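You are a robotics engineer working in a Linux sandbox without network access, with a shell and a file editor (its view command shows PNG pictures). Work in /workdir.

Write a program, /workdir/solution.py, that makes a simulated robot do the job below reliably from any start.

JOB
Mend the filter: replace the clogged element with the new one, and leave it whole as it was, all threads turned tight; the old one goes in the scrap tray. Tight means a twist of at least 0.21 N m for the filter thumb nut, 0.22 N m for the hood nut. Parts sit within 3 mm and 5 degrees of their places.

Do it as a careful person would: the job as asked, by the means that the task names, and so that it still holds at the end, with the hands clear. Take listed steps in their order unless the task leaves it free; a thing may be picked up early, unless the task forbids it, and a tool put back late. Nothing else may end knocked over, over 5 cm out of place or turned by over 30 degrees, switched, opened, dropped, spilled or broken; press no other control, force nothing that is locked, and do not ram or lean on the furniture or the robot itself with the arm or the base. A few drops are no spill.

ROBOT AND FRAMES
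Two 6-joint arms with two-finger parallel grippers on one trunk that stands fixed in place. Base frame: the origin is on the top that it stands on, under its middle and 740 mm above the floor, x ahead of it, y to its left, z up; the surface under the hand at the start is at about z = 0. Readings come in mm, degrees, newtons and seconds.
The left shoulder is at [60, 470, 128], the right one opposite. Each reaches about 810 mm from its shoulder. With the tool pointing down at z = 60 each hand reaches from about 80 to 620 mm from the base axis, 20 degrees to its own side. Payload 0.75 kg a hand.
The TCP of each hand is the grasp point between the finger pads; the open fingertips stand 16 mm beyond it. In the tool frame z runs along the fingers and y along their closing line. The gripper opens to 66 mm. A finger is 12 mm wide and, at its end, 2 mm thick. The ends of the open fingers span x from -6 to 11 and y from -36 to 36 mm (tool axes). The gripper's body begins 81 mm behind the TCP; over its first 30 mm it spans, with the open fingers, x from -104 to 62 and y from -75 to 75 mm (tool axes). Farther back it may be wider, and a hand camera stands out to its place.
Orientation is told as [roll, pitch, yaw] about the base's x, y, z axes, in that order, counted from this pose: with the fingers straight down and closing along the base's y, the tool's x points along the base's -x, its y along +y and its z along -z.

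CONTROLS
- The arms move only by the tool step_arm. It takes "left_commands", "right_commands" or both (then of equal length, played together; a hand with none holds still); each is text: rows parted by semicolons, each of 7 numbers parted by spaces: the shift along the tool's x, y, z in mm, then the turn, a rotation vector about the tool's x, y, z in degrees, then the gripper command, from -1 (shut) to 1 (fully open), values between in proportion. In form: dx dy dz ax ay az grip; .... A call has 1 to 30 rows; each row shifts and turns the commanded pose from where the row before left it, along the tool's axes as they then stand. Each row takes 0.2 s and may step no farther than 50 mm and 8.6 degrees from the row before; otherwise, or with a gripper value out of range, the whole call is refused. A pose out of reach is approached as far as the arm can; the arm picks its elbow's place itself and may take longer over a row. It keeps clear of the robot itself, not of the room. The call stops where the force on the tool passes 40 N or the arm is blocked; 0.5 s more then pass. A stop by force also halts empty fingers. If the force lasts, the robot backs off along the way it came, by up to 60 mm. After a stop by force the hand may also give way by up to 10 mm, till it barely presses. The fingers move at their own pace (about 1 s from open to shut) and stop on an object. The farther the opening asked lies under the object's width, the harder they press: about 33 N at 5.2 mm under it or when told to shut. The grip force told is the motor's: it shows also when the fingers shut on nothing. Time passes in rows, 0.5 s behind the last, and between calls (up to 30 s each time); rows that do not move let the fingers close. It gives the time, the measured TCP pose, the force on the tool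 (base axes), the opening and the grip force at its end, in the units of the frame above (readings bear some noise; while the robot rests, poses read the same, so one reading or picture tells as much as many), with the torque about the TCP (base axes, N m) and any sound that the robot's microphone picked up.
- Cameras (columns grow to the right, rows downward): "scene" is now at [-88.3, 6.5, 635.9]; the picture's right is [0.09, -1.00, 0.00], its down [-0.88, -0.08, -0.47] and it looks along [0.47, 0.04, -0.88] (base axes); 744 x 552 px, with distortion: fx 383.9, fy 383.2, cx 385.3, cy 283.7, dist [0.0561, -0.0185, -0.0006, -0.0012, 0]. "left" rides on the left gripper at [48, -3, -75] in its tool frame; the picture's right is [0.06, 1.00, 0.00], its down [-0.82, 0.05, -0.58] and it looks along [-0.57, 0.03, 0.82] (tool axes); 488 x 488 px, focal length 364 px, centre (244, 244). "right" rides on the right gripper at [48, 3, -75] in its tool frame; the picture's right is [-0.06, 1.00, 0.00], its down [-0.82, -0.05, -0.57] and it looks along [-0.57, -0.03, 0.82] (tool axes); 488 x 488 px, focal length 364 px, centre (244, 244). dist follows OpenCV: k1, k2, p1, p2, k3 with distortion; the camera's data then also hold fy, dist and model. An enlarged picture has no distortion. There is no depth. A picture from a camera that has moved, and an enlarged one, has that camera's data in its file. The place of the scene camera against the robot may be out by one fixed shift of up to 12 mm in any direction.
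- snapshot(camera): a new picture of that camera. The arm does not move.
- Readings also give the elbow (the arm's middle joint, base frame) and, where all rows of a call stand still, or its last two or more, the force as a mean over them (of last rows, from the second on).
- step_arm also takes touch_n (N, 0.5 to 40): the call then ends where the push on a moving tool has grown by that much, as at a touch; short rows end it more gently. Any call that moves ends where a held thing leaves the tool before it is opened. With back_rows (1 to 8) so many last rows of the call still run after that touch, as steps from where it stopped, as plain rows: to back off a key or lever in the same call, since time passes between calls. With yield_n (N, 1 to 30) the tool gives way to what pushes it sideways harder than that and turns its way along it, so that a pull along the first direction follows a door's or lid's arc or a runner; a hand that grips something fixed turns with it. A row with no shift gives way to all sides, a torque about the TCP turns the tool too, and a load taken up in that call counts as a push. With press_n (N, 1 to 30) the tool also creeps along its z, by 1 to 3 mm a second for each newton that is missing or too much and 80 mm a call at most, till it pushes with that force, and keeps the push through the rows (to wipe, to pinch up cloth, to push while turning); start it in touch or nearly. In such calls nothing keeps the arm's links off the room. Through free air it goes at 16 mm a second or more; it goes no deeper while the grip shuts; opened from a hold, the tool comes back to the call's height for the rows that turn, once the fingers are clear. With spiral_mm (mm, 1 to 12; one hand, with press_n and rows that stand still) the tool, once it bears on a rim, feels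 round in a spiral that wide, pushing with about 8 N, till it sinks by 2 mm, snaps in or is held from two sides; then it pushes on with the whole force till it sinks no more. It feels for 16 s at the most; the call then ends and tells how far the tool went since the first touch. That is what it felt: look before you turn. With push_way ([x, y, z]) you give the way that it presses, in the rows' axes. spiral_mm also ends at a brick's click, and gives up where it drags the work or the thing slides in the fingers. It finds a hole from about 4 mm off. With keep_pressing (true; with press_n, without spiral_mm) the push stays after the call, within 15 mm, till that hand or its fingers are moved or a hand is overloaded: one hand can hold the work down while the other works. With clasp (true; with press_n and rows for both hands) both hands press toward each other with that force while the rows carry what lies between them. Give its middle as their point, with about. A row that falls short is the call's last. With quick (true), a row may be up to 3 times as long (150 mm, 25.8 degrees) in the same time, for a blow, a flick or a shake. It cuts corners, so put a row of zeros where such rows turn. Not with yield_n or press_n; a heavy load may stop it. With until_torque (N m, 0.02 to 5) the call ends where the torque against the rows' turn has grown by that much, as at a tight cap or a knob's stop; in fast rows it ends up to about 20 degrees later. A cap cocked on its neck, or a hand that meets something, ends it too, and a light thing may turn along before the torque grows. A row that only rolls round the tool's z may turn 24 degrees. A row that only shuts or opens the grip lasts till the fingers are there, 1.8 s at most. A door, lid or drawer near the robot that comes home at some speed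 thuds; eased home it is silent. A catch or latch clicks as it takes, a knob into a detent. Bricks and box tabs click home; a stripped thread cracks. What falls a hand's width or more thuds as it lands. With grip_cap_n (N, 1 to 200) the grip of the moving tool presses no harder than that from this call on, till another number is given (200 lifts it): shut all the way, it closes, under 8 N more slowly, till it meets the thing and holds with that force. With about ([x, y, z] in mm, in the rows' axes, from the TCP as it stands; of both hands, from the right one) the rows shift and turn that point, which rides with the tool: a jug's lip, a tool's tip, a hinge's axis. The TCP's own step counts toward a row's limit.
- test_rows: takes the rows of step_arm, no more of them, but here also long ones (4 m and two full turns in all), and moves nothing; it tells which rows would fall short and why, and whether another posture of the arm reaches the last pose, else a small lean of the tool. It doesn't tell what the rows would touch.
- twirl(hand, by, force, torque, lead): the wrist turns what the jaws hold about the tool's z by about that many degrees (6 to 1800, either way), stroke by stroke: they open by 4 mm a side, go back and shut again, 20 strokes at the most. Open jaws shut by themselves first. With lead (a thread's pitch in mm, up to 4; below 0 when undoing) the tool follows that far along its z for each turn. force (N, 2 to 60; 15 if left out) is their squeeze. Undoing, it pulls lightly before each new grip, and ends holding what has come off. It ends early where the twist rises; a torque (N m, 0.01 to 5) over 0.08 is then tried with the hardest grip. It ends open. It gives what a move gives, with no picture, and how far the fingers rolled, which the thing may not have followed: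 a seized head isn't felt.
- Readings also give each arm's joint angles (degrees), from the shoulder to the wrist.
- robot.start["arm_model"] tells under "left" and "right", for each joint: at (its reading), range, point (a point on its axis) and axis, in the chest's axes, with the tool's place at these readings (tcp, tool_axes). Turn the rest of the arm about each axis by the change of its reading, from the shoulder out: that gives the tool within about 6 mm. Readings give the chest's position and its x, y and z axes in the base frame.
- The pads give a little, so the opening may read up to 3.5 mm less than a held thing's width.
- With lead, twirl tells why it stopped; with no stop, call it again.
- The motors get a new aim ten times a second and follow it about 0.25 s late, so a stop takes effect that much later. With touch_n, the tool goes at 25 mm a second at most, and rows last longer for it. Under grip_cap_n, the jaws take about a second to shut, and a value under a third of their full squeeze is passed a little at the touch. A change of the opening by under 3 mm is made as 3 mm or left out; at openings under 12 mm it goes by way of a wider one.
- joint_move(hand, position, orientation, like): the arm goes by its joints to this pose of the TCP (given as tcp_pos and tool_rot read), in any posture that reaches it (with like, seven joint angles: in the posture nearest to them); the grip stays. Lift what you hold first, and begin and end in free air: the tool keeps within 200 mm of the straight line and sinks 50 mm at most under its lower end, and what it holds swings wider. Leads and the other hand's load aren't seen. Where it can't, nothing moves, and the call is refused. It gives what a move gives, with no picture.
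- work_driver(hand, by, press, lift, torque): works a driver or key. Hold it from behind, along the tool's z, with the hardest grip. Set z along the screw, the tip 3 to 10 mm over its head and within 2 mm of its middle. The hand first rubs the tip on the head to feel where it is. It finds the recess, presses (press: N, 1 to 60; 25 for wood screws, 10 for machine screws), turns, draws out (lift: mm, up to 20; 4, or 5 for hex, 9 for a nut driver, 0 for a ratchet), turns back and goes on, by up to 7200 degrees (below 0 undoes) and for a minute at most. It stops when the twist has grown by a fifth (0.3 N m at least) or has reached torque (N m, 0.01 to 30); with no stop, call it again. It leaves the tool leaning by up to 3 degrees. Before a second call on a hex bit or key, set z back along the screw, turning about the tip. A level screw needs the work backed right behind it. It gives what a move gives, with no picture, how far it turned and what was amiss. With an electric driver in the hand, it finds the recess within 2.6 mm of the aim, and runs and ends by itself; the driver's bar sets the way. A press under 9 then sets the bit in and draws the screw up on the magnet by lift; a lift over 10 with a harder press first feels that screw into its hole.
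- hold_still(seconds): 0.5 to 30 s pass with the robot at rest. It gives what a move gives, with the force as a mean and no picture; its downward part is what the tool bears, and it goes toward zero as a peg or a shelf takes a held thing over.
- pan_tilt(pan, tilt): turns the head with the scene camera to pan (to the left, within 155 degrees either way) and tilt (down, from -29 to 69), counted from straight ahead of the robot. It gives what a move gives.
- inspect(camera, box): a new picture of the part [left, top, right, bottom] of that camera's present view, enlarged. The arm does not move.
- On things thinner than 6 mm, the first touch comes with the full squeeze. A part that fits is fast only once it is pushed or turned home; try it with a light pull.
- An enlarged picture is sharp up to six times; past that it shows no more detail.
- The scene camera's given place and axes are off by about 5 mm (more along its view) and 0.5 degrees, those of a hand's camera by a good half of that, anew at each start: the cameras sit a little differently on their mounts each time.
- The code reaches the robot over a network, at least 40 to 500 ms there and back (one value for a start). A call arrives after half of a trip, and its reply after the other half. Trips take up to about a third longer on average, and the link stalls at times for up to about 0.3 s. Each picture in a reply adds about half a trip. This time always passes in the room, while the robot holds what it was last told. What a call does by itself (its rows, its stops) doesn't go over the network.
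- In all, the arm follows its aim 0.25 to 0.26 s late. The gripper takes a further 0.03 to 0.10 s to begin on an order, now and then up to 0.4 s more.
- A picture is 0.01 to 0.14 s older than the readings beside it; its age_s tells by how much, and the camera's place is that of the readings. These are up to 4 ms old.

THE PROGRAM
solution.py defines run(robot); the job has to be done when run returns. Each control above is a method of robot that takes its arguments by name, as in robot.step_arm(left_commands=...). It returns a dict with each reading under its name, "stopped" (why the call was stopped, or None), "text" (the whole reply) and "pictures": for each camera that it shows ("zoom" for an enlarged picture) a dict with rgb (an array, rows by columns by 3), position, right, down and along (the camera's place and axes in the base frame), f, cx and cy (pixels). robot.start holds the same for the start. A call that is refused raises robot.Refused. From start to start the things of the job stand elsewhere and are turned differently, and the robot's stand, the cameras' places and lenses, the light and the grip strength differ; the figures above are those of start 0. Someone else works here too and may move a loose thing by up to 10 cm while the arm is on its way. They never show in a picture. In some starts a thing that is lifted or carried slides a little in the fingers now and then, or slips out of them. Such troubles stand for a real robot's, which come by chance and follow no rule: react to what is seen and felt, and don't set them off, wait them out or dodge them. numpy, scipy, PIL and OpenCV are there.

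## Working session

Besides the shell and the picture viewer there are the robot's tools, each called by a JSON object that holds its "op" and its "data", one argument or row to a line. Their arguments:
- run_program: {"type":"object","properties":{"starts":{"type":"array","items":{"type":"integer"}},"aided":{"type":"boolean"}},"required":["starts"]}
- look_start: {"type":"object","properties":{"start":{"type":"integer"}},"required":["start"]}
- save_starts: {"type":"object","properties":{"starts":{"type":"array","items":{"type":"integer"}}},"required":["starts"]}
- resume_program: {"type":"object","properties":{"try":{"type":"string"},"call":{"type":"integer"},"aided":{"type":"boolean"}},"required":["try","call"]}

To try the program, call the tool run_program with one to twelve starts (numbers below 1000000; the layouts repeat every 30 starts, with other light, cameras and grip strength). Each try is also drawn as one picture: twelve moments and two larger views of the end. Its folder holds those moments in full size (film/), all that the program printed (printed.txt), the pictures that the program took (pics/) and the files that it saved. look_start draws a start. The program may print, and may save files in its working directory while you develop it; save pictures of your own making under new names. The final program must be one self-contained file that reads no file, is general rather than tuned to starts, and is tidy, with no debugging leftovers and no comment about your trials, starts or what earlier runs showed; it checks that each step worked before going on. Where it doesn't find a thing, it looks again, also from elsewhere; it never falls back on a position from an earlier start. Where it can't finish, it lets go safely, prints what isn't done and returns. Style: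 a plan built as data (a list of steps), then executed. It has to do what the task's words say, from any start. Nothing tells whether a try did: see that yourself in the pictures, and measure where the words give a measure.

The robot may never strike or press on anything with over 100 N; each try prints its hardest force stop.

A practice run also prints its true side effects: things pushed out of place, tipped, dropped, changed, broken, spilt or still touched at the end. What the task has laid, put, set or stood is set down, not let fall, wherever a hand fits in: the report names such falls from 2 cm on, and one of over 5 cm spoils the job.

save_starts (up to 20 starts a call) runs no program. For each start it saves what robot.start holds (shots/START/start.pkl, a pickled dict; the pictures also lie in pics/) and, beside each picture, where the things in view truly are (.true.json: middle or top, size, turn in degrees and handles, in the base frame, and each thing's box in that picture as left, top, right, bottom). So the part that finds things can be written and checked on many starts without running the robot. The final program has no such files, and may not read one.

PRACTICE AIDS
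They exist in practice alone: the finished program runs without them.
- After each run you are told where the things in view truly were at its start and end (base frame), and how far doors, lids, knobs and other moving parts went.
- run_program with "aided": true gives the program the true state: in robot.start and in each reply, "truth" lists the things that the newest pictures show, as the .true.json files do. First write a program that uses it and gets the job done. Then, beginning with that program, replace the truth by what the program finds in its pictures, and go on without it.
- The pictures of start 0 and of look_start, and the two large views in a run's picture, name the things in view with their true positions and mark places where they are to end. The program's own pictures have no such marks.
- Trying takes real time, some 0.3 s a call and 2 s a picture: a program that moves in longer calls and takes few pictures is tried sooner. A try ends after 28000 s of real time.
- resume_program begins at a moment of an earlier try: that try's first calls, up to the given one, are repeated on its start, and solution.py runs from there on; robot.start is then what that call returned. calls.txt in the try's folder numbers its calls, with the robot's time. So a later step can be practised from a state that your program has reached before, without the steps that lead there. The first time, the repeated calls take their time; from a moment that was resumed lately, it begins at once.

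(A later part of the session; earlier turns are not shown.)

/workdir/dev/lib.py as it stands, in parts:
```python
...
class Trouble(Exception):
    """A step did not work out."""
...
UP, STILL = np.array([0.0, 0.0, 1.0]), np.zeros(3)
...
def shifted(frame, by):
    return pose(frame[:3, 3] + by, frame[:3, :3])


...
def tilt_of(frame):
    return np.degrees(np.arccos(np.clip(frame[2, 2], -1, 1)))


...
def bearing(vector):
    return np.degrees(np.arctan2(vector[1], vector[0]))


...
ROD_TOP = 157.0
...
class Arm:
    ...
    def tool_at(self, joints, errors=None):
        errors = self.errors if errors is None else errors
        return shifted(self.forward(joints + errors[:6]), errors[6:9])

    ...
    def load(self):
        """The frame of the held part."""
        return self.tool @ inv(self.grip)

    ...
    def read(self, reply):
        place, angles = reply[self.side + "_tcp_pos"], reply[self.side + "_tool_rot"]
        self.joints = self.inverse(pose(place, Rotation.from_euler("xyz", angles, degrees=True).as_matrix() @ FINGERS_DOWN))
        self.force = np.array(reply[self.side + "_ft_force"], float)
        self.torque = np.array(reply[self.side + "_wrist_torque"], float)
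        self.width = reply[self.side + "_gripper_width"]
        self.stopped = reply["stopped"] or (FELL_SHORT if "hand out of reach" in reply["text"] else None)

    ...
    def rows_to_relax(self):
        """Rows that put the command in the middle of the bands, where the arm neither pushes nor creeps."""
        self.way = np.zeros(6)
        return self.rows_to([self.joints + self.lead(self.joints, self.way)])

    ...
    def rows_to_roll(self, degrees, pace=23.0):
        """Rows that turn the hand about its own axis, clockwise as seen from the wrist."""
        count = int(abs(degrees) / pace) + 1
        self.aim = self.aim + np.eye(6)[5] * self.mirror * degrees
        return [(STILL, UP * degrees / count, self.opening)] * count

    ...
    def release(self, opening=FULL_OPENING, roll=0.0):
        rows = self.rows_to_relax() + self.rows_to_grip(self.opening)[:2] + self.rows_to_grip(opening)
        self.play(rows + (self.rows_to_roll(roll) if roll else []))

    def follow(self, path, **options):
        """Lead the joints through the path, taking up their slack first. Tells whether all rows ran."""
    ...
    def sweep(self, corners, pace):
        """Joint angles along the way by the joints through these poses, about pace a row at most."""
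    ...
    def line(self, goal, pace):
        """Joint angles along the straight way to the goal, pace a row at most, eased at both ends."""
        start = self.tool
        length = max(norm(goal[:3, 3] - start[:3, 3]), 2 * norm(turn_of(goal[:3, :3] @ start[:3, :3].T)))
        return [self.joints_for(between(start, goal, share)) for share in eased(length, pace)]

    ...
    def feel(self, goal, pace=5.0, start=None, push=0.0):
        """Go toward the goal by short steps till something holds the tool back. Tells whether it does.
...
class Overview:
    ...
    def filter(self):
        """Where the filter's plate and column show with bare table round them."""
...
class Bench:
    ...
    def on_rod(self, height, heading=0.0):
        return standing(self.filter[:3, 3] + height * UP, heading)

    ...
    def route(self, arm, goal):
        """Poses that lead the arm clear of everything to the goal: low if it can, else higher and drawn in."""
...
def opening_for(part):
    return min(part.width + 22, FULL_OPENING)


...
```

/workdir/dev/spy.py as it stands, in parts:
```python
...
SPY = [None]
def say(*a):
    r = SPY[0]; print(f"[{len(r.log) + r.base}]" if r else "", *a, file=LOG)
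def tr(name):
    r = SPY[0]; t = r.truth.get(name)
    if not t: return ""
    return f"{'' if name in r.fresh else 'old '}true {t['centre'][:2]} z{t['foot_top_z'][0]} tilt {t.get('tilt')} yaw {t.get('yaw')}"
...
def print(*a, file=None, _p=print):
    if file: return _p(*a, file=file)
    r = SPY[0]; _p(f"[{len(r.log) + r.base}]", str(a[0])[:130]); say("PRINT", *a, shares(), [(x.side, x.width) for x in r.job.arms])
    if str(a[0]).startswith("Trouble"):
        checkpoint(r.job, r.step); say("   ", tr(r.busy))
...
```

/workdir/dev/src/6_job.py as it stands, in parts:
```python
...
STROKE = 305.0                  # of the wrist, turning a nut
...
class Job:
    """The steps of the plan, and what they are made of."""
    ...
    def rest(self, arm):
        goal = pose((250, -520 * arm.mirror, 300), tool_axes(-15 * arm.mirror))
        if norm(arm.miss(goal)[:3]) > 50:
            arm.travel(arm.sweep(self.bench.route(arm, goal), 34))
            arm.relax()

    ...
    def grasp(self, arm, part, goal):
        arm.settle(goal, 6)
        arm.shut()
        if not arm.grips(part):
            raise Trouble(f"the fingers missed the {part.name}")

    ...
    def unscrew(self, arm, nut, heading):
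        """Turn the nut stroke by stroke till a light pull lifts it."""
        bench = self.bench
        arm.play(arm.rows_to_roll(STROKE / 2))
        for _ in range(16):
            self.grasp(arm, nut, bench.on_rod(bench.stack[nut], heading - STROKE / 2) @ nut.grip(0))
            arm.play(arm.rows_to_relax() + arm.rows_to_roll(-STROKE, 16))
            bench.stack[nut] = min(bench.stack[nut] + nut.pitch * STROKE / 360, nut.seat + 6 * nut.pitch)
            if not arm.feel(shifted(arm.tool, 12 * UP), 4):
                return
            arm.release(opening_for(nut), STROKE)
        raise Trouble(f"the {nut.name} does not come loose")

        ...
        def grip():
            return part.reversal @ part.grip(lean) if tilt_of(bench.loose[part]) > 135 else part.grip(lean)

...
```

```bash
cd /workdir/dev; grep -c "DROP.*nut" ../runs/057_start*/log.txt | tr '\n' ' '; python3 - <<'E'
def sub(path, old, new):
    s = open(path).read(); assert s.count(old) == 1, (old, s.count(old)); open(path, 'w').write(s.replace(old, new))
J = 'src/6_job.py'
sub(J, '''till a light pull lifts it."""''', '''till a light pull lifts it. One that was dropped gets the pull first."""''')
sub(J, '''        for _ in range(16):
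            self.grasp(arm, nut, bench.on_rod(bench.stack[nut], heading - STROKE / 2) @ nut.grip(0))
            arm.play(arm.rows_to_relax() + arm.rows_to_roll(-STROKE, 16))
            bench.stack[nut] = min(bench.stack[nut] + nut.pitch * STROKE / 360, nut.seat + 6 * nut.pitch)
            if not arm.feel(shifted(arm.tool, 12 * UP), 4):
                return
            arm.release(opening_for(nut), STROKE)
''', '''        for stroke in [0] * (nut in bench.dropped) + [STROKE] * 16:
            self.grasp(arm, nut, bench.on_rod(bench.stack[nut], heading - STROKE / 2) @ nut.grip(0))
            arm.play(arm.rows_to_relax() + arm.rows_to_roll(-stroke, 16))
            bench.stack[nut] = min(bench.stack[nut] + nut.pitch * stroke / 360, nut.seat + 6 * nut.pitch)
            if not arm.feel(shifted(arm.tool, 12 * UP), 4):
                return
            arm.release(opening_for(nut), stroke)
''')
E
cat > drop2.py <<'E'
# ---- DEV ONLY: let parts fall while they are lifted off the rod, or are over it
DROP = dict(rng=None, steps=set(), p={"filter hood": 0.9, "hood nut": 0.6, "filter thumb nut": 0.6}, other=0.25)
def _due(arm):
    r = SPY[0]
    if DROP["rng"] is None: DROP["rng"] = np.random.default_rng(int(abs(sum(r.start["left_tcp_pos"]) * 1000 + sum(r.start["right_tcp_pos"]) * 10)))
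    if r.step in DROP["steps"]: return False
    DROP["steps"].add(r.step)
    return DROP["rng"].random() < DROP["p"].get(arm.held.name, DROP["other"])
def _fall(job, arm, path, k):
    name, play, z = arm.held.name, arm.play, (arm.tool_at(path[k]) @ inv(arm.grip))[:3, 3] - job.bench.filter[:3, 3]
    def dropping(rows, **o):
        return play([(s, t, w if i < k else min(arm.width + 8, 66)) for i, (s, t, w) in enumerate(rows)], **o)
    arm.play = dropping; arm.follow(path[:k + 3]); del arm.play
    arm.opening = min(arm.width + 2, 66)
    say("DROP", name, "from", z)
    raise Trouble("dropped " + name)
_lift, _lower = Job.lift_off, Job.lower_on_rod
def _dlift(job, arm):
    if _due(arm):
        path = arm.line(job.bench.on_rod(ROD_TOP + 14, bearing(arm.load[:, 0])) @ arm.grip, 6)
        _fall(job, arm, path, max(int(len(path) * DROP["rng"].uniform(0.45, 0.9)), 0))
    return _lift(job, arm)
def _dlower(job, arm, heading, rest):
    if _due(arm):
        path = arm.sweep(job.bench.route(arm, job.bench.on_rod(ROD_TOP + 16, heading) @ arm.grip), 24)
        k = max(len(path) - int(DROP["rng"].integers(1, 7)), 1)
        for other in job.arms:
            if other is not arm: job.rest(other)
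        _fall(job, arm, path, k)
    return _lower(job, arm, heading, rest)
Job.lift_off, Job.lower_on_rod = _dlift, _dlower
_recover = Job.recover
def _rec(job, pan):
    _recover(job, pan); r = SPY[0]
    say("LANDED", r.busy, tr(r.busy), "| seen", [(f[:3, 3].round().tolist(), round(tilt_of(f))) for p, f in job.bench.loose.items() if p.name == r.busy], [round(h) for p, h in job.bench.stack.items() if p.name == r.busy], "COCKED" * (job.bench.cocked is not None))
Job.recover = _rec
E
./build.sh spy.py drop2.py
```

```text
../runs/057_start0/log.txt:2 ../runs/057_start1/log.txt:1 ../runs/057_start10/log.txt:1 ../runs/057_start11/log.txt:2 ../runs/057_start2/log.txt:1 ../runs/057_start3/log.txt:1 ../runs/057_start4/log.txt:2 ../runs/057_start5/log.txt:2 ../runs/057_start6/log.txt:0 ../runs/057_start7/log.txt:0 ../runs/057_start8/log.txt:1 ../runs/057_start9/log.txt:1 
```

{"op": "run_program", "data": {
  "starts": [6,7,12,13,14,15,16,17,18,19],
  "aided": true
}}

```text
start 6: the program ran to its end; ended at 2583 s after 1222 calls; force stops 0; side effects: none; picture: runs/058_start6/film.png
truly, at the start (base frame, mm): new element middle [130.0, -123.0, 23.0], turned -63.0 degrees; baffle disc middle [220.0, 0.0, 78.0], turned -90.0 degrees; charcoal cartridge middle [220.0, 0.0, 92.0], turned -90.0 degrees; filter hood middle [220.0, 0.0, 85.0], turned -90.0 degrees; hood nut middle [220.0, 0.0, 160.0], turned -90.0 degrees; clogged element middle [220.0, 0.0, 51.0], turned -90.0 degrees; scrap tray top [291.0, 161.0, 4.0], turned -80.0 degrees; scrap tray middle [291.0, 161.0, 15.0], turned -80.0 degrees; filter leaflet middle [565.0, 94.0, 133.0], turned -74.0 degrees
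truly, at the end (base frame, mm): new element middle [220.0, 1.0, 51.0], turned -95.0 degrees; baffle disc middle [220.0, 1.0, 77.0], turned -91.0 degrees; charcoal cartridge middle [220.0, 0.0, 92.0], turned -62.0 degrees; filter hood middle [220.0, 1.0, 85.0], turned -87.0 degrees; hood nut middle [220.0, 0.0, 160.0], turned -179.0 degrees; clogged element middle [287.0, 158.0, 27.0], turned -47.0 degrees; scrap tray top [292.0, 160.0, 4.0], turned -80.0 degrees
[116] Trouble: dropped hood nut.
[182] Trouble: dropped filter hood.
[380] Trouble: dropped baffle disc.
[551] Trouble: dropped baffle disc.
[642] Trouble: dropped charcoal cartridge.
[716] Trouble: the clamp disc is not where it was.
[803] Trouble: dropped filter thumb nut.
[976] Trouble: dropped filter hood.
[1071] Trouble: dropped hood nut.
[1222] The filter is mended.

start 7: the program ran to its end; ended at 1222 s after 536 calls; force stops 0; side effects: none; picture: runs/058_start7/film.png
truly, at the start (base frame, mm): new element middle [123.0, -226.0, 23.0], turned -30.0 degrees; baffle disc middle [170.0, -50.0, 78.0], turned -90.0 degrees; charcoal cartridge middle [170.0, -50.0, 92.0], turned -90.0 degrees; filter hood middle [170.0, -50.0, 85.0], turned -90.0 degrees; hood nut middle [170.0, -50.0, 160.0], turned -90.0 degrees; clogged element middle [170.0, -50.0, 51.0], turned -90.0 degrees; scrap tray top [274.0, 130.0, 4.0], turned -84.0 degrees; filter leaflet middle [494.0, 13.0, 133.0], turned -99.0 degrees
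truly, at the end (base frame, mm): 
[97] Trouble: dropped hood nut.
[151] Trouble: dropped filter hood.
[180] Trouble: the right arm was stopped (stopped in row 7 (right hand): the held thing left the tool; the commanded pose is now the mea
[219] Trouble: the filter hood is not where it was.
[345] Trouble: the filter hood is not to be seen.
[401] Trouble: the filter hood is not where it was.
[529] Trouble: the filter hood is not to be seen.
[536] Not done: take off the hood; take off the thumb nut; take off the clamp disc; take off the charcoal cartridge; take off the baffle

start 12: the program ran to its end; ended at 2307 s after 1181 calls; force stops 0; side effects: none; picture: runs/058_start12/film.png
truly, at the start (base frame, mm): new element middle [127.0, 39.0, 23.0], turned -80.0 degrees; baffle disc middle [270.0, 0.0, 78.0], turned -90.0 degrees; charcoal cartridge middle [270.0, 0.0, 92.0], turned -90.0 degrees; filter hood middle [270.0, 0.0, 85.0], turned -90.0 degrees; hood nut middle [270.0, 0.0, 160.0], turned -90.0 degrees; clogged element middle [270.0, 0.0, 51.0], turned -90.0 degrees; scrap tray top [310.0, 245.0, 4.0], turned -103.0 degrees; scrap tray middle [310.0, 245.0, 15.0], turned -103.0 degrees; filter leaflet middle [533.0, 76.0, 133.0], turned -97.0 degrees
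truly, at the end (base frame, mm): new element middle [270.0, -1.0, 51.0], turned -42.0 degrees; baffle disc middle [270.0, -1.0, 77.0], turned -89.0 degrees; charcoal cartridge middle [270.0, -1.0, 92.0], turned -82.0 degrees; filter hood middle [270.0, -1.0, 85.0], turned -86.0 degrees; hood nut middle [270.0, 0.0, 160.0], turned -40.0 degrees; clogged element middle [309.0, 242.0, 27.0], turned -17.0 degrees; scrap tray top [314.0, 248.0, 4.0], turned -104.0 degrees; scrap tray middle [314.0, 248.0, 15.0], turned -104.0 degrees
[144] Trouble: dropped filter hood.
[281] Trouble: dropped filter thumb nut.
[387] Trouble: dropped charcoal cartridge.
[728] Trouble: dropped filter thumb nut.
[909] Trouble: dropped filter hood.
[1035] Trouble: the hood nut sits askew in the fingers.
[1181] The filter is mended.

start 13: the program ran to its end; ended at 2050 s after 1160 calls; force stops 0; side effects: none; picture: runs/058_start13/film.png
truly, at the start (base frame, mm): new element middle [184.0, 143.0, 23.0], turned -177.0 degrees; baffle disc middle [270.0, 50.0, 78.0], turned -90.0 degrees; charcoal cartridge middle [270.0, 50.0, 92.0], turned -90.0 degrees; filter hood middle [270.0, 50.0, 85.0], turned -90.0 degrees; hood nut middle [270.0, 50.0, 160.0], turned -90.0 degrees; clogged element middle [270.0, 50.0, 51.0], turned -90.0 degrees; scrap tray top [239.0, 273.0, 4.0], turned -67.0 degrees; scrap tray middle [239.0, 273.0, 15.0], turned -67.0 degrees; filter leaflet middle [509.0, 173.0, 133.0], turned -104.0 degrees
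truly, at the end (base frame, mm): new element middle [270.0, 49.0, 51.0], turned 113.0 degrees; baffle disc middle [269.0, 50.0, 77.0], turned -80.0 degrees; charcoal cartridge middle [269.0, 50.0, 92.0], turned -115.0 degrees; filter hood middle [270.0, 50.0, 85.0], turned -78.0 degrees; hood nut middle [270.0, 50.0, 160.0], turned -162.0 degrees; clogged element middle [233.0, 267.0, 27.0], turned 0.0 degrees; scrap tray top [240.0, 273.0, 4.0], turned -68.0 degrees; scrap tray middle [240.0, 273.0, 15.0], turned -68.0 degrees
[106] Trouble: dropped hood nut.
[143] Trouble: the hood nut is not properly held.
[212] Trouble: dropped filter hood.
[655] Trouble: dropped clamp disc.
[760] Trouble: dropped filter thumb nut.
[808] Trouble: the filter thumb nut is not properly held.
[978] Trouble: dropped filter hood.
[1160] The filter is mended.

start 14: the program ran to its end; ended at 2349 s after 1106 calls; force stops 0; side effects: none; picture: runs/058_start14/film.png
truly, at the start (base frame, mm): new element middle [363.0, -256.0, 23.0], turned -11.0 degrees; baffle disc middle [270.0, -100.0, 78.0], turned -90.0 degrees; charcoal cartridge middle [270.0, -100.0, 92.0], turned -90.0 degrees; filter hood middle [270.0, -100.0, 85.0], turned -90.0 degrees; hood nut middle [270.0, -100.0, 160.0], turned -90.0 degrees; clogged element middle [270.0, -100.0, 51.0], turned -90.0 degrees; scrap tray top [195.0, 157.0, 4.0], turned -89.0 degrees; filter leaflet middle [568.0, -169.0, 133.0], turned -84.0 degrees
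truly, at the end (base frame, mm): new element middle [270.0, -100.0, 51.0], turned -13.0 degrees; baffle disc middle [270.0, -100.0, 77.0], turned -90.0 degrees; charcoal cartridge middle [269.0, -100.0, 92.0], turned 85.0 degrees; filter hood middle [270.0, -100.0, 85.0], turned -85.0 degrees; hood nut middle [270.0, -100.0, 160.0], turned 149.0 degrees; clogged element middle [191.0, 159.0, 27.0], turned -70.0 degrees; scrap tray top [196.0, 158.0, 4.0], turned -89.0 degrees
[95] Trouble: dropped hood nut.
[154] Trouble: dropped filter hood.
[258] Trouble: dropped filter thumb nut.
[375] Trouble: dropped baffle disc.
[566] Trouble: the charcoal cartridge is not where it was.
[605] Trouble: dropped charcoal cartridge.
[838] Trouble: dropped filter hood.
[929] Trouble: dropped hood nut.
[1106] The filter is mended.

start 15: the program ran to its end; ended at 1996 s after 1060 calls; force stops 0; side effects: none; picture: runs/058_start15/film.png
truly, at the start (base frame, mm): new element middle [327.0, -244.0, 23.0], turned 35.0 degrees; baffle disc middle [270.0, -100.0, 78.0], turned -90.0 degrees; charcoal cartridge middle [270.0, -100.0, 92.0], turned -90.0 degrees; filter hood middle [270.0, -100.0, 85.0], turned -90.0 degrees; hood nut middle [270.0, -100.0, 160.0], turned -90.0 degrees; clogged element middle [270.0, -100.0, 51.0], turned -90.0 degrees; scrap tray top [237.0, 120.0, 4.0], turned -96.0 degrees; filter leaflet middle [613.0, -196.0, 133.0], turned -102.0 degrees
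truly, at the end (base frame, mm): new element middle [271.0, -100.0, 51.0], turned 29.0 degrees; baffle disc middle [271.0, -100.0, 77.0], turned -83.0 degrees; charcoal cartridge middle [270.0, -100.0, 92.0], turned -114.0 degrees; filter hood middle [271.0, -100.0, 85.0], turned -82.0 degrees; hood nut middle [270.0, -100.0, 160.0], turned -151.0 degrees; clogged element middle [238.0, 120.0, 27.0], turned -79.0 degrees; scrap tray top [237.0, 120.0, 4.0], turned -96.0 degrees
[91] Trouble: dropped hood nut.
[149] Trouble: dropped filter hood.
[366] Trouble: dropped clogged element.
[750] Trouble: dropped filter hood.
[832] Trouble: the hood nut is not where it was.
[865] Trouble: dropped hood nut.
[1060] The filter is mended.

start 16: the program ran to its end; ended at 2128 s after 1146 calls; force stops 0; side effects: none; picture: runs/058_start16/film.png
truly, at the start (base frame, mm): new element middle [181.0, -257.0, 23.0], turned 16.0 degrees; baffle disc middle [170.0, -100.0, 78.0], turned -90.0 degrees; charcoal cartridge middle [170.0, -100.0, 92.0], turned -90.0 degrees; filter hood middle [170.0, -100.0, 85.0], turned -90.0 degrees; hood nut middle [170.0, -100.0, 160.0], turned -90.0 degrees; clogged element middle [170.0, -100.0, 51.0], turned -90.0 degrees; scrap tray top [162.0, 78.0, 4.0], turned -53.0 degrees; filter leaflet middle [448.0, -138.0, 133.0], turned -94.0 degrees
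truly, at the end (base frame, mm): new element middle [170.0, -99.0, 51.0], turned -31.0 degrees; baffle disc middle [170.0, -100.0, 78.0], turned -78.0 degrees; charcoal cartridge middle [169.0, -100.0, 92.0], turned 159.0 degrees; clamp disc middle [169.0, -100.0, 106.0], turned -9.0 degrees; filter hood middle [169.0, -100.0, 85.0], turned -97.0 degrees; filter thumb nut middle [170.0, -100.0, 118.0], turned 161.0 degrees; hood nut middle [170.0, -100.0, 160.0], turned -132.0 degrees; clogged element middle [162.0, 79.0, 27.0], turned -116.0 degrees; scrap tray top [162.0, 78.0, 4.0], turned -53.0 degrees
[96] Trouble: dropped hood nut.
[152] Trouble: dropped filter hood.
[264] Trouble: dropped filter thumb nut.
[411] Trouble: dropped baffle disc.
[471] Trouble: dropped clogged element.
[540] Trouble: dropped new element.
[635] Trouble: dropped baffle disc.
[1039] Trouble: dropped hood nut.
[1146] The filter is mended.

start 17: the program ran to its end; ended at 1925 s after 1028 calls; force stops 0; side effects: none; picture: runs/058_start17/film.png
truly, at the start (base frame, mm): new element middle [177.0, -243.0, 23.0], turned 68.0 degrees; baffle disc middle [170.0, -50.0, 78.0], turned -90.0 degrees; charcoal cartridge middle [170.0, -50.0, 92.0], turned -90.0 degrees; filter hood middle [170.0, -50.0, 85.0], turned -90.0 degrees; hood nut middle [170.0, -50.0, 160.0], turned -90.0 degrees; clogged element middle [170.0, -50.0, 51.0], turned -90.0 degrees; scrap tray top [106.0, 180.0, 4.0], turned -120.0 degrees; filter leaflet middle [492.0, -143.0, 133.0], turned -106.0 degrees
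truly, at the end (base frame, mm): new element middle [171.0, -49.0, 51.0], turned -29.0 degrees; baffle disc middle [170.0, -49.0, 77.0], turned -90.0 degrees; charcoal cartridge middle [170.0, -49.0, 92.0], turned -115.0 degrees; filter hood middle [170.0, -50.0, 85.0], turned -113.0 degrees; hood nut middle [170.0, -50.0, 160.0], turned -76.0 degrees; clogged element middle [104.0, 176.0, 27.0], turned -19.0 degrees; scrap tray top [107.0, 179.0, 4.0], turned -120.0 degrees; gasket carton middle [600.0, -600.0, 35.0], turned -95.0 degrees
[127] Trouble: dropped filter hood.
[261] Trouble: dropped filter thumb nut.
[454] Trouble: dropped new element.
[815] Trouble: dropped filter hood.
[909] Trouble: dropped hood nut.
[1028] The filter is mended.

start 18: the program ran to its end; ended at 2636 s after 1248 calls; force stops 0; side effects: none; picture: runs/058_start18/film.png
truly, at the start (base frame, mm): new element middle [184.0, -177.0, 23.0], turned -148.0 degrees; baffle disc middle [170.0, -50.0, 78.0], turned -90.0 degrees; charcoal cartridge middle [170.0, -50.0, 92.0], turned -90.0 degrees; filter hood middle [170.0, -50.0, 85.0], turned -90.0 degrees; hood nut middle [170.0, -50.0, 160.0], turned -90.0 degrees; clogged element middle [170.0, -50.0, 51.0], turned -90.0 degrees; scrap tray top [194.0, 191.0, 4.0], turned -115.0 degrees; filter leaflet middle [426.0, -173.0, 133.0], turned -101.0 degrees; scrap tray middle [194.0, 191.0, 15.0], turned -115.0 degrees
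truly, at the end (base frame, mm): new element middle [170.0, -49.0, 51.0], turned 173.0 degrees; baffle disc middle [170.0, -49.0, 78.0], turned 90.0 degrees; charcoal cartridge middle [169.0, -50.0, 92.0], turned -29.0 degrees; filter hood middle [170.0, -49.0, 85.0], turned -90.0 degrees; filter thumb nut middle [170.0, -50.0, 118.0], turned -73.0 degrees; hood nut middle [170.0, -50.0, 160.0], turned -73.0 degrees; clogged element middle [197.0, 189.0, 27.0], turned -129.0 degrees; scrap tray top [195.0, 189.0, 4.0], turned -115.0 degrees; filter leaflet middle [426.0, -173.0, 133.0], turned -101.0 degrees; gasket carton middle [600.0, -600.0, 35.0], turned -95.0 degrees
[97] Trouble: dropped hood nut.
[154] Trouble: dropped filter hood.
[399] Trouble: dropped clogged element.
[473] Trouble: dropped new element.
[567] Trouble: dropped baffle disc.
[651] Trouble: dropped charcoal cartridge.
[733] Trouble: dropped clamp disc.
[851] Trouble: dropped filter thumb nut.
[896] Trouble: the filter thumb nut sits askew in the fingers.
[1060] Trouble: dropped filter hood.
[1248] The filter is mended.

start 19: the program ran to its end; ended at 2133 s after 1182 calls; force stops 0; side effects: none; picture: runs/058_start19/film.png
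truly, at the start (base frame, mm): new element middle [170.0, -128.0, 23.0], turned 106.0 degrees; baffle disc middle [220.0, 0.0, 78.0], turned -90.0 degrees; charcoal cartridge middle [220.0, 0.0, 92.0], turned -90.0 degrees; filter hood middle [220.0, 0.0, 85.0], turned -90.0 degrees; hood nut middle [220.0, 0.0, 160.0], turned -90.0 degrees; clogged element middle [220.0, 0.0, 51.0], turned -90.0 degrees; scrap tray top [151.0, 161.0, 4.0], turned -57.0 degrees; filter leaflet middle [451.0, 131.0, 133.0], turned -75.0 degrees; scrap tray middle [151.0, 161.0, 15.0], turned -57.0 degrees
truly, at the end (base frame, mm): new element middle [220.0, 1.0, 51.0], turned 79.0 degrees; baffle disc middle [220.0, 0.0, 77.0], turned -162.0 degrees; charcoal cartridge middle [219.0, 0.0, 92.0], turned -93.0 degrees; filter hood middle [220.0, -1.0, 85.0], turned -89.0 degrees; hood nut middle [204.0, -445.0, 10.0], turned 64.0 degrees; clogged element middle [145.0, 155.0, 27.0], turned -43.0 degrees; scrap tray top [152.0, 160.0, 4.0], turned -57.0 degrees
[144] Trouble: dropped filter hood.
[251] Trouble: dropped filter thumb nut.
[315] Trouble: the fingers missed the clamp disc.
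[376] Trouble: dropped charcoal cartridge.
[575] Trouble: dropped baffle disc.
[606] Trouble: the left arm was stopped (a row fell short).
[816] Trouble: dropped filter thumb nut.
[983] Trouble: dropped filter hood.
[1098] Trouble: dropped hood nut.
[1114] Trouble: the right arm was stopped (a row fell short).
[1131] Trouble: the right arm was stopped (a row fell short).
[1148] Trouble: the right arm was stopped (a row fell short).
[1165] Trouble: the right arm was stopped (a row fell short).
[1178] Trouble: the hood nut is out of reach.
[1182] Not done: start the hood nut; tighten the hood nut; check the tray and take the hands away.
```

```bash
cd /workdir/runs; echo ---7; sed -n '/DROP filter hood/,$p' 058_start7/log.txt | cut -c1-210 | head -24; echo ---19; sed -n '/== put_on hood nut/,$p' 058_start19/log.txt | cut -c1-210 | head -30; echo ---13;  sed -n '/DROP hood nut/,/not properly/p' 058_start13/log.txt | cut -c1-170 | head -24
```

```text
---7
[151] DROP filter hood from [  0.4   0.  107.3]
[151] PRINT Trouble: dropped filter hood. [] [('right', 34.5), ('left', 66.0)]
[151]     true [170.0, -50.0] z20.0 tilt 0 yaw -90.0
[160]   tray 1.00 [275.3 130.9] old true [274.0, 130.0] z0.0 tilt 0 yaw -84.0
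[161]   on rod? filter hood [0.81] 20.0  true [170.0, -50.0] z20.0 tilt 0 yaw -91.0
[163]   on table scene [0.86, 0.71, 0.12] {'hood nut': [215.0, -211.0, -1.0], 'new element': [128.0, -226.0, -0.0]}
[163]   survey {'new element': ([128.0, -226.0, -0.0], 0), 'hood nut': ([215.0, -211.0, -1.0], 0)} tray [275.3 130.9] leaflet [405.5  29.7]
[163] LANDED filter hood true [170.0, -50.0] z20.0 tilt 0 yaw -91.0 | seen [] [20] 
[168]   cal right 0.71 [-0.2  0.2 -0.1] [ 0.6 -0.1 -0.2 -0.9 -2.3 -1.  -2.4  3.5 -1.1]
[168]   top filter hood [0.74] z 20.0 true [170.0, -50.0] z20.0 tilt 0 yaw -91.0
[175]   grasp right w 26.5 miss [-0.9  1.   0.5]
[178]   load [0.84] lean 20 slid [-2.6 -0.1 -0.9] [-0.1  0.4  0. ] w 26.5 at [175.7 -48.5 173.1] true [171.0, -49.0] z172.0 tilt 0 yaw -93.0
[180]     stopped: stopped in row 7 (right hand): the held thing left the tool; the commanded pose is now the measured one
[180]      heard: thud
[180] PRINT Trouble: the right arm was stopped (stopped in row 7 (right hand): the held thing left the tool; the commanded pose is now the measured one). [] [('right', 0.0), ('left', 66.0)]
[180]     true [171.0, -49.0] z172.0 tilt 0 yaw -93.0
[188]   tray 1.00 [276.  130.4] old true [274.0, 130.0] z0.0 tilt 0 yaw -84.0
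[189]   on rod? filter hood [0.29] None  old true [171.0, -49.0] z172.0 tilt 0 yaw -93.0
[215]   on table scene [0.87, 0.72, 0.59, 0.59, 0.56, 0.55, 0.55, 0.52, 0.51] {'hood nut': [215.0, -211.0, -1.0], 'new element': [129.0, -226.0, -1.0], 'filter hood': [374.0, -411.0, 37.0]}
[215]   survey {'new element': ([129.0, -226.0, -1.0], 0), 'hood nut': ([215.0, -211.0, -1.0], 0), 'filter hood': ([374.0, -411.0, 37.0], 90)} tray [276.  130.4] leaflet [405.3  30.1]
[215] LANDED filter hood old true [171.0, -49.0] z172.0 tilt 0 yaw -93.0 | seen [([374.0, -411.0, 37.0], 90)] [] 
[219] PRINT Trouble: the filter hood is not where it was. [0.2] [('right', 24.0), ('left', 66.0)]
[219]     old true [171.0, -49.0] z172.0 tilt 0 yaw -93.0
[228]   tray 1.00 [277.3 130.4] old true [274.0, 130.0] z0.0 tilt 0 yaw -84.0
---19
[1079] == put_on hood nut t 1940.0
[1084]   part [0.78] [ 260.3 -162.8    0.3]  true [260.0, -161.0] z0.0 tilt 0 yaw 49.0
[1088]   part [0.9] [ 260.3 -162.8    0.4]  true [260.0, -161.0] z0.0 tilt 0 yaw 49.0
[1092]   grasp right w 34.5 miss [-0.7 -0.1  0.2]
[1095]   load [0.96] lean 0 slid [-0.5  0.  -0.3] [ 0.2  0.2 -0. ] w 34.5 at [ 262.5 -161.1   22.9] true [262.0, -160.0] z22.0 tilt 1 yaw 48.0
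[1098]      heard: thud
[1098] DROP hood nut from [ -0.  -0. 173.]
[1098] PRINT Trouble: dropped hood nut. [] [('right', 42.5), ('left', 50.6)]
[1098]     true [262.0, -160.0] z22.0 tilt 1 yaw 48.0
[1108]   tray 1.00 [150.5 159.3] old true [152.0, 160.0] z0.0 tilt 0 yaw -57.0
[1109]   on rod? hood nut [0.16] None  true [204.0, -445.0] z0.0 tilt 180 yaw 64.0
[1113]   on table scene [0.85, 0.73, 0.25, 0.24, 0.17, 0.16] {'clogged element': [143.0, 154.0, 7.0], 'hood nut': [201.0, -447.0, -1.0]}
[1113]   survey {'clogged element': ([143.0, 154.0, 7.0], 0), 'hood nut': ([201.0, -447.0, -1.0], 0)} tray [150.5 159.3] leaflet [359.8 103.6]
[1113] LANDED hood nut true [204.0, -445.0] z0.0 tilt 180 yaw 64.0 | seen [([201.0, -447.0, -1.0], 0)] [] 
[1114] PRINT Trouble: the right arm was stopped (a row fell short). [] [('right', 66.0), ('left', 65.8)]
[1114]     true [204.0, -445.0] z0.0 tilt 180 yaw 64.0
[1122]   tray 1.00 [150.7 159.4] old true [152.0, 160.0] z0.0 tilt 0 yaw -57.0
[1126]   on table scene [0.84, 0.73, 0.24, 0.24, 0.16, 0.14] {'clogged element': [143.0, 154.0, 7.0], 'hood nut': [201.0, -446.0, -0.0]}
[1126]   survey {'clogged element': ([143.0, 154.0, 7.0], 0), 'hood nut': ([201.0, -446.0, -0.0], 0)} tray [150.7 159.4] leaflet [359.8 103.9]
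[1126] LANDED hood nut true [204.0, -445.0] z0.0 tilt 180 yaw 64.0 | seen [([201.0, -446.0, -0.0], 0)] [] 
[1129]   part [0.5, 0.92] [ 202.5 -445.3   18.7]  true [204.0, -445.0] z0.0 tilt 180 yaw 64.0
[1131] PRINT Trouble: the right arm was stopped (a row fell short). [] [('right', 58.1), ('left', 65.8)]
[1131]     true [204.0, -445.0] z0.0 tilt 180 yaw 64.0
[1139]   tray 1.00 [149.  159.8] old true [152.0, 160.0] z0.0 tilt 0 yaw -57.0
[1143]   on table scene [0.81, 0.72, 0.23, 0.23, 0.15, 0.13] {'clogged element': [143.0, 156.0, 6.0], 'hood nut': [200.0, -444.0, -1.0]}
[1143]   survey {'clogged element': ([143.0, 156.0, 6.0], 0), 'hood nut': ([200.0, -444.0, -1.0], 0)} tray [149.  159.8] leaflet [360. 106.]
[1143] LANDED hood nut true [204.0, -445.0] z0.0 tilt 180 yaw 64.0 | seen [([200.0, -444.0, -1.0], 0)] [] 
[1146]   part [0.54, 0.86] [ 202.3 -445.3   19. ]  true [204.0, -445.0] z0.0 tilt 180 yaw 64.0
[1148] PRINT Trouble: the right arm was stopped (a row fell short). [] [('right', 58.1), ('left', 65.8)]
[1148]     true [204.0, -445.0] z0.0 tilt 180 yaw 64.0
---13
[106] DROP hood nut from [  0.2   0.3 170.2]
[106] PRINT Trouble: dropped hood nut. [] [('right', 65.9), ('left', 42.4)]
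[106]     true [270.0, 50.0] z150.0 tilt 0 yaw -90.0
[116]   tray 1.00 [247.7 274.1] true [239.0, 273.0] z0.0 tilt 0 yaw -67.0
[117]   on rod? hood nut [0.82] 155.84808160954498  true [270.0, 50.0] z156.0 tilt 0 yaw -130.0
[118]   on table scene [0.74] {'new element': [194.0, 146.0, -0.0]}
[118]   survey {'new element': ([194.0, 146.0, -0.0], 0)} tray [247.7 274.1] leaflet [428.3 194.7]
[118] LANDED hood nut true [270.0, 50.0] z156.0 tilt 0 yaw -130.0 | seen [] [156] 
[122]   cal left 0.82 [-0.2 -0.1 -0.3] [ 1.6  0.   0.3 -0.5  0.3 -1.7 21.   8.1  0.9]
[122]   top hood nut [0.8] z 155.8 true [270.0, 50.0] z156.0 tilt 0 yaw -130.0
[128]   grasp left w 34.0 miss [-2.2 -0.4 -0.9]
[131]   feel True F [ -8.1  16.8 -21.7] tw 0.02 tool [279.   52.8 179.5]
[136]   grasp left w 34.0 miss [-1.7 -0.4 -0.9]
[137]     stopped: stopped in row 9 (left hand): the held thing left the tool; the commanded pose is now the measured one
[142]   feel False F [-5.6 10.8 -7.8] tw -0.05 tool [300.1  65.5 191.8]
[143] PRINT Trouble: the hood nut is not properly held. [] [('right', 65.9), ('left', 0.0)]
```

View /workdir/runs/058_start7/film.png

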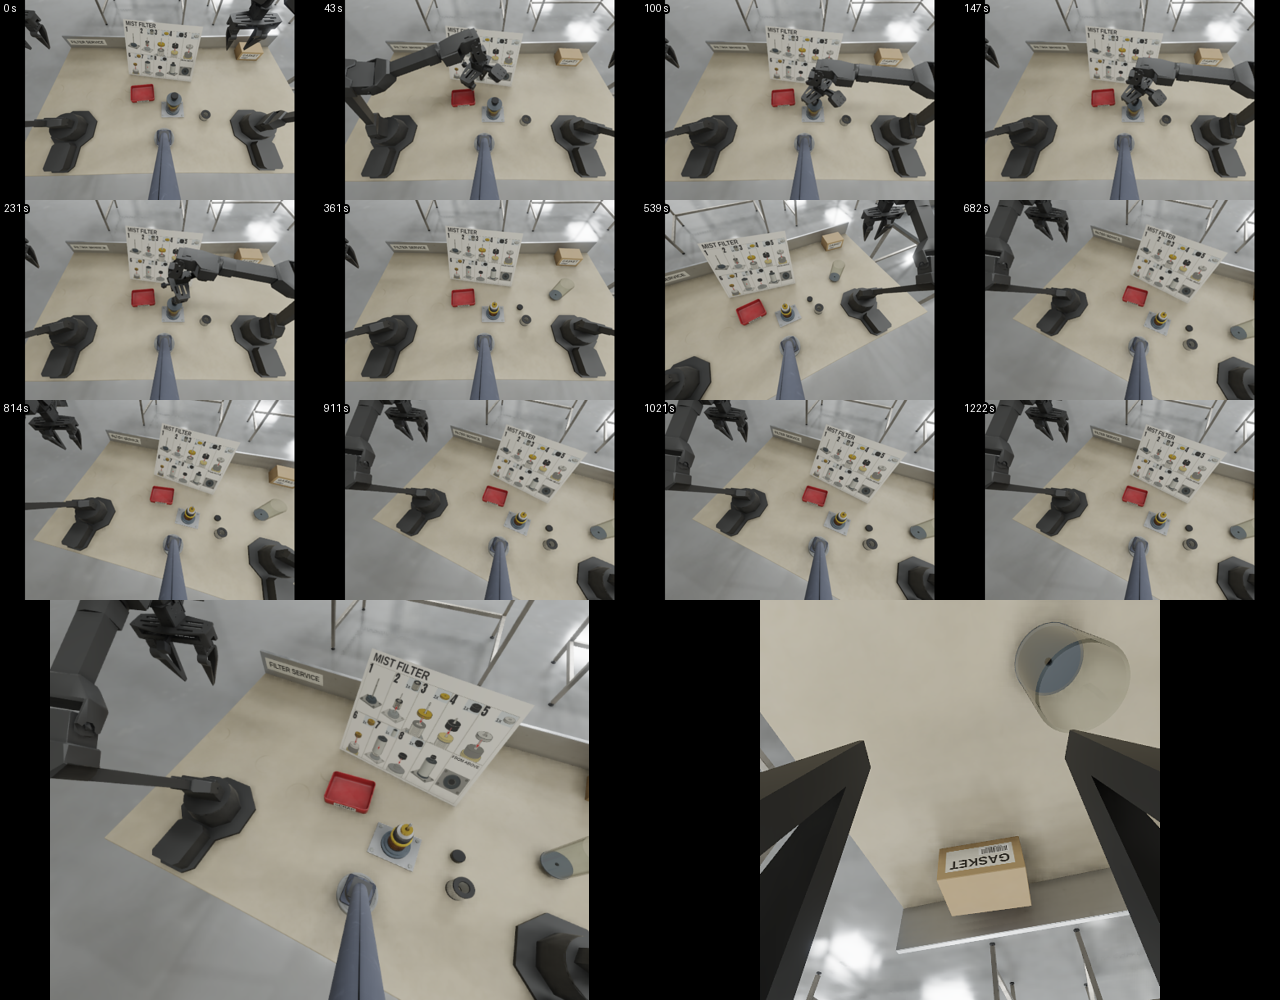

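```bash
cd /workdir/runs; grep -H "LANDED filter hood" */log.txt | sed -E 's#/log.txt:# #' | awk '{k=$1; line=$0; if (k!=last || $0 !~ /xxx/) print}' | sed -E 's/yaw -?[0-9.]+//' | awk '!seen[$1" "$7" "$8]++' | cut -c1-140 | grep -v "z20.0 tilt 0" | tail -60
```

```text
038_start102 [150] LANDED filter hood true [513.0, -408.0] z0.0 tilt 0  | seen [([508.0, -418.0, -2.0], 0)] []
038_start102 [708] LANDED filter hood true [591.0, -343.0] z-15.0 tilt 90  | seen [([523.0, -347.0, 35.0], 90)] []
038_start103 [182] LANDED filter hood true [400.0, 511.0] z-7.0 tilt 90  | seen [([453.0, 488.0, 35.0], 90)] []
038_start104 [905] LANDED filter hood true [472.0, -270.0] z-10.0 tilt 43  | seen [([753.0, -491.0, 38.0], 90)] []
038_start105 [148] LANDED filter hood true [203.0, -437.0] z-13.0 tilt 90  | seen [([199.0, -379.0, 36.0], 90)] []
038_start106 [153] LANDED filter hood true [200.0, -286.0] z-15.0 tilt 90  | seen [([263.0, -256.0, 36.0], 90)] []
038_start109 [167] LANDED filter hood true [441.0, 562.0] z-11.0 tilt 90  | seen [([405.0, 517.0, 37.0], 90)] []
038_start109 [1133] LANDED filter hood true [298.0, 53.0] z-12.0 tilt 90  | seen [([266.0, 115.0, 37.0], 90)] []
038_start110 [243] LANDED filter hood true [240.0, 365.0] z-15.0 tilt 147  | seen [([180.0, 390.0, 39.0], 90)] []
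038_start111 [154] LANDED filter hood true [243.0, -205.0] z-3.0 tilt 90  | seen [([316.0, -188.0, 35.0], 90)] []
039_start119 [1162] LANDED filter hood true [258.0, 57.0] z23.0 tilt 21  | seen [] []
039_start121 [160] LANDED filter hood true [406.0, -486.0] z-15.0 tilt 90  | seen [([376.0, -536.0, 35.0], 90)] []
043_start136 [787] LANDED filter hood true [317.0, -765.0] z-11.0 tilt 90  | seen [([280.0, -734.0, 38.0], 90)] []
043_start138 [149] LANDED filter hood true [301.0, 85.0] z0.0 tilt 90  | seen [([326.0, 143.0, 35.0], 90)] []
057_start0 [207] LANDED filter hood true [256.0, -4.0] z26.0 tilt 20  | seen [] [] COCKED
057_start1 [139] LANDED filter hood true [281.0, -142.0] z24.0 tilt 21  | seen [] [] COCKED
057_start1 [164] LANDED filter hood true [280.0, -140.0] z23.0 tilt 21  | seen [] [] COCKED
057_start2 [139] LANDED filter hood true [261.0, -39.0] z23.0 tilt 21  | seen [] [] COCKED
057_start9 [152] LANDED filter hood true [220.0, 14.0] z28.0 tilt 21  | seen [] [] COCKED
058_start13 [223] LANDED filter hood true [270.0, 36.0] z28.0 tilt 21  | seen [] [] COCKED
058_start13 [990] LANDED filter hood true [267.0, 52.0] z35.0 tilt 12  | seen [] [] COCKED
058_start14 [849] LANDED filter hood true [258.0, -105.0] z25.0 tilt 20  | seen [] [] COCKED
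058_start15 [762] LANDED filter hood true [257.0, -103.0] z26.0 tilt 21  | seen [] [] COCKED
058_start17 [139] LANDED filter hood true [184.0, -47.0] z26.0 tilt 21  | seen [] [] COCKED
058_start17 [827] LANDED filter hood true [169.0, -50.0] z37.0 tilt 10  | seen [] [] COCKED
058_start18 [167] LANDED filter hood true [170.0, -50.0] z39.0 tilt 7  | seen [] [] COCKED
058_start19 [995] LANDED filter hood true [227.0, 12.0] z26.0 tilt 19  | seen [] [] COCKED
058_start6 [987] LANDED filter hood true [207.0, -6.0] z24.0 tilt 21  | seen [] [] COCKED
058_start7 [215] LANDED filter hood old true [171.0, -49.0] z172.0 tilt 0  | seen [([374.0, -411.0, 37.0], 90)] [] 
```

```bash
cd /workdir/runs; ls | tail -3; sed -n '/DROP filter hood/,$p' 038_start110/log.txt | cut -c1-170 | grep -E "DROP|LANDED|PRINT|part |==" | head -14; echo; grep -h "LANDED" 058_start*/log.txt | sed -E 's/^\[[0-9]+\] LANDED //; s/yaw -?[0-9.]+//' | grep -v "seen \[\] \[[0-9]" | grep -v COCKED | cut -c1-130
```

```text
058_start19
058_start6
058_start7
[139] DROP filter hood from [453.8 389.6 187.7]
[139] PRINT Trouble: dropped filter hood. [] [('right', 66.0), ('left', 0.0)]
[243] LANDED filter hood true [240.0, 365.0] z-15.0 tilt 147 yaw -178.0 | seen [([180.0, 390.0, 39.0], 90)] []
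[249] PRINT Trouble: the filter hood is not where it was. [0.28] [('right', 66.0), ('left', 24.0)]
[353] LANDED filter hood true [240.0, 365.0] z-15.0 tilt 147 yaw -178.0 | seen [([179.0, 388.0, 40.0], 90)] []
[359] PRINT Trouble: the filter hood is not where it was. [0.24] [('right', 66.0), ('left', 48.0)]
[453] LANDED filter hood true [240.0, 365.0] z-15.0 tilt 147 yaw -178.0 | seen [([178.0, 386.0, 38.0], 90)] []
[459] PRINT Trouble: the filter hood is not where it was. [0.27] [('right', 66.0), ('left', 66.0)]
[553] LANDED filter hood true [240.0, 365.0] z-15.0 tilt 147 yaw -178.0 | seen [([181.0, 391.0, 39.0], 90)] []
[559] PRINT Trouble: the filter hood is not where it was. [0.24] [('right', 66.0), ('left', 66.0)]
[717] LANDED filter hood true [240.0, 365.0] z-15.0 tilt 147 yaw -178.0 | seen [] []
[717] PRINT Trouble: the filter hood is not to be seen. [] [('right', 66.0), ('left', 66.0)]
[717] == give_up None t 1881.1
[724] PRINT Not done: take off the hood; take off the thumb nut; take off the clamp disc; take off the charcoal cartridge; take off the baffle disc; put the clogged eleme

filter thumb nut true [243.0, 172.0] z0.0 tilt 0  | seen [([245.0, 180.0, -2.0], 0)] [] 
hood nut true [243.0, 510.0] z277.0 tilt 8  | seen [] [] 
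clamp disc true [183.0, 102.0] z0.0 tilt 180  | seen [([191.0, 104.0, 0.0], 0)] [] 
charcoal cartridge true [230.0, -356.0] z0.0 tilt 0  | seen [([232.0, -358.0, 0.0], 0)] [] 
charcoal cartridge old true [231.0, -354.0] z22.0 tilt 1  | seen [([357.0, -381.0, 0.0], 0)] [] 
hood nut true [447.0, -241.0] z0.0 tilt 180  | seen [([447.0, -243.0, -1.0], 0)] [] 
hood nut true [152.0, -207.0] z0.0 tilt 0  | seen [([156.0, -207.0, -0.0], 0)] [] 
hood nut true [307.0, -203.0] z0.0 tilt 180  | seen [([308.0, -201.0, -1.0], 0)] [] 
baffle disc true [250.0, -130.0] z0.0 tilt 0  | seen [([253.0, -120.0, -1.0], 0)] [] 
charcoal cartridge old true [130.0, -291.0] z22.0 tilt 1  | seen [([71.0, -152.0, -0.0], 0)] [] 
clamp disc true [-12.0, -104.0] z0.0 tilt 180  | seen [([-17.0, -109.0, -3.0], 0)] [] 
filter thumb nut true [247.0, -519.0] z281.0 tilt 1  | seen [] [] 
baffle disc true [58.0, -45.0] z0.0 tilt 180  | seen [([57.0, -46.0, -2.0], 0)] [] 
baffle disc true [58.0, -45.0] z0.0 tilt 180  | seen [([57.0, -46.0, -2.0], 0)] [] 
hood nut true [204.0, -445.0] z0.0 tilt 180  | seen [([201.0, -447.0, -1.0], 0)] [] 
hood nut true [204.0, -445.0] z0.0 tilt 180  | seen [([201.0, -446.0, -0.0], 0)] [] 
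hood nut true [204.0, -445.0] z0.0 tilt 180  | seen [([200.0, -444.0, -1.0], 0)] [] 
hood nut true [204.0, -445.0] z0.0 tilt 180  | seen [([202.0, -449.0, -1.0], 0)] [] 
hood nut true [204.0, -445.0] z0.0 tilt 180  | seen [([201.0, -446.0, -0.0], 0)] [] 
clamp disc true [233.0, -216.0] z0.0 tilt 0  | seen [([231.0, -217.0, -1.0], 0)] [] 
hood nut old true [218.0, -161.0] z22.0 tilt 0  | seen [([362.0, -17.0, -1.0], 0)] [] 
filter hood old true [171.0, -49.0] z172.0 tilt 0  | seen [([374.0, -411.0, 37.0], 90)] [] 
filter hood old true [171.0, -49.0] z172.0 tilt 0  | seen [] [] 
filter hood old true [171.0, -49.0] z172.0 tilt 0  | seen [([372.0, -411.0, 38.0], 90)] [] 
filter hood old true [171.0, -49.0] z172.0 tilt 0  | seen [] [] 
```

```bash
cd /workdir/runs/058_start7; python3 - <<'E'
import glob, json
from PIL import Image
fs = sorted(glob.glob('pics/*.png'), key=lambda p: int(p.split('/')[-1].split('_')[0]))
sc = [i for i,f in enumerate(fs) if 'scene' in f]
print([fs[i] for i in sc][:10])
i = sc[5]; print(fs[i:i+8])
ims=[Image.open(f).convert('RGB').resize((496,368)) for f in fs[i:i+6]]
W=Image.new('RGB',(496*3,368*2))
for k,im in enumerate(ims): W.paste(im,(496*(k%3),368*(k//3)))
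W.save('/tmp/v.png')
E
```

```text
['pics/000_scene.png', 'pics/010_scene.png', 'pics/012_scene.png', 'pics/133_scene.png', 'pics/191_scene.png', 'pics/221_scene.png', 'pics/265_scene.png', 'pics/294_scene.png', 'pics/309_scene.png', 'pics/399_scene.png']
['pics/221_scene.png', 'pics/222_zoom.png', 'pics/223_zoom.png', 'pics/224_zoom.png', 'pics/225_zoom.png', 'pics/226_zoom.png', 'pics/227_zoom.png', 'pics/228_zoom.png']
```

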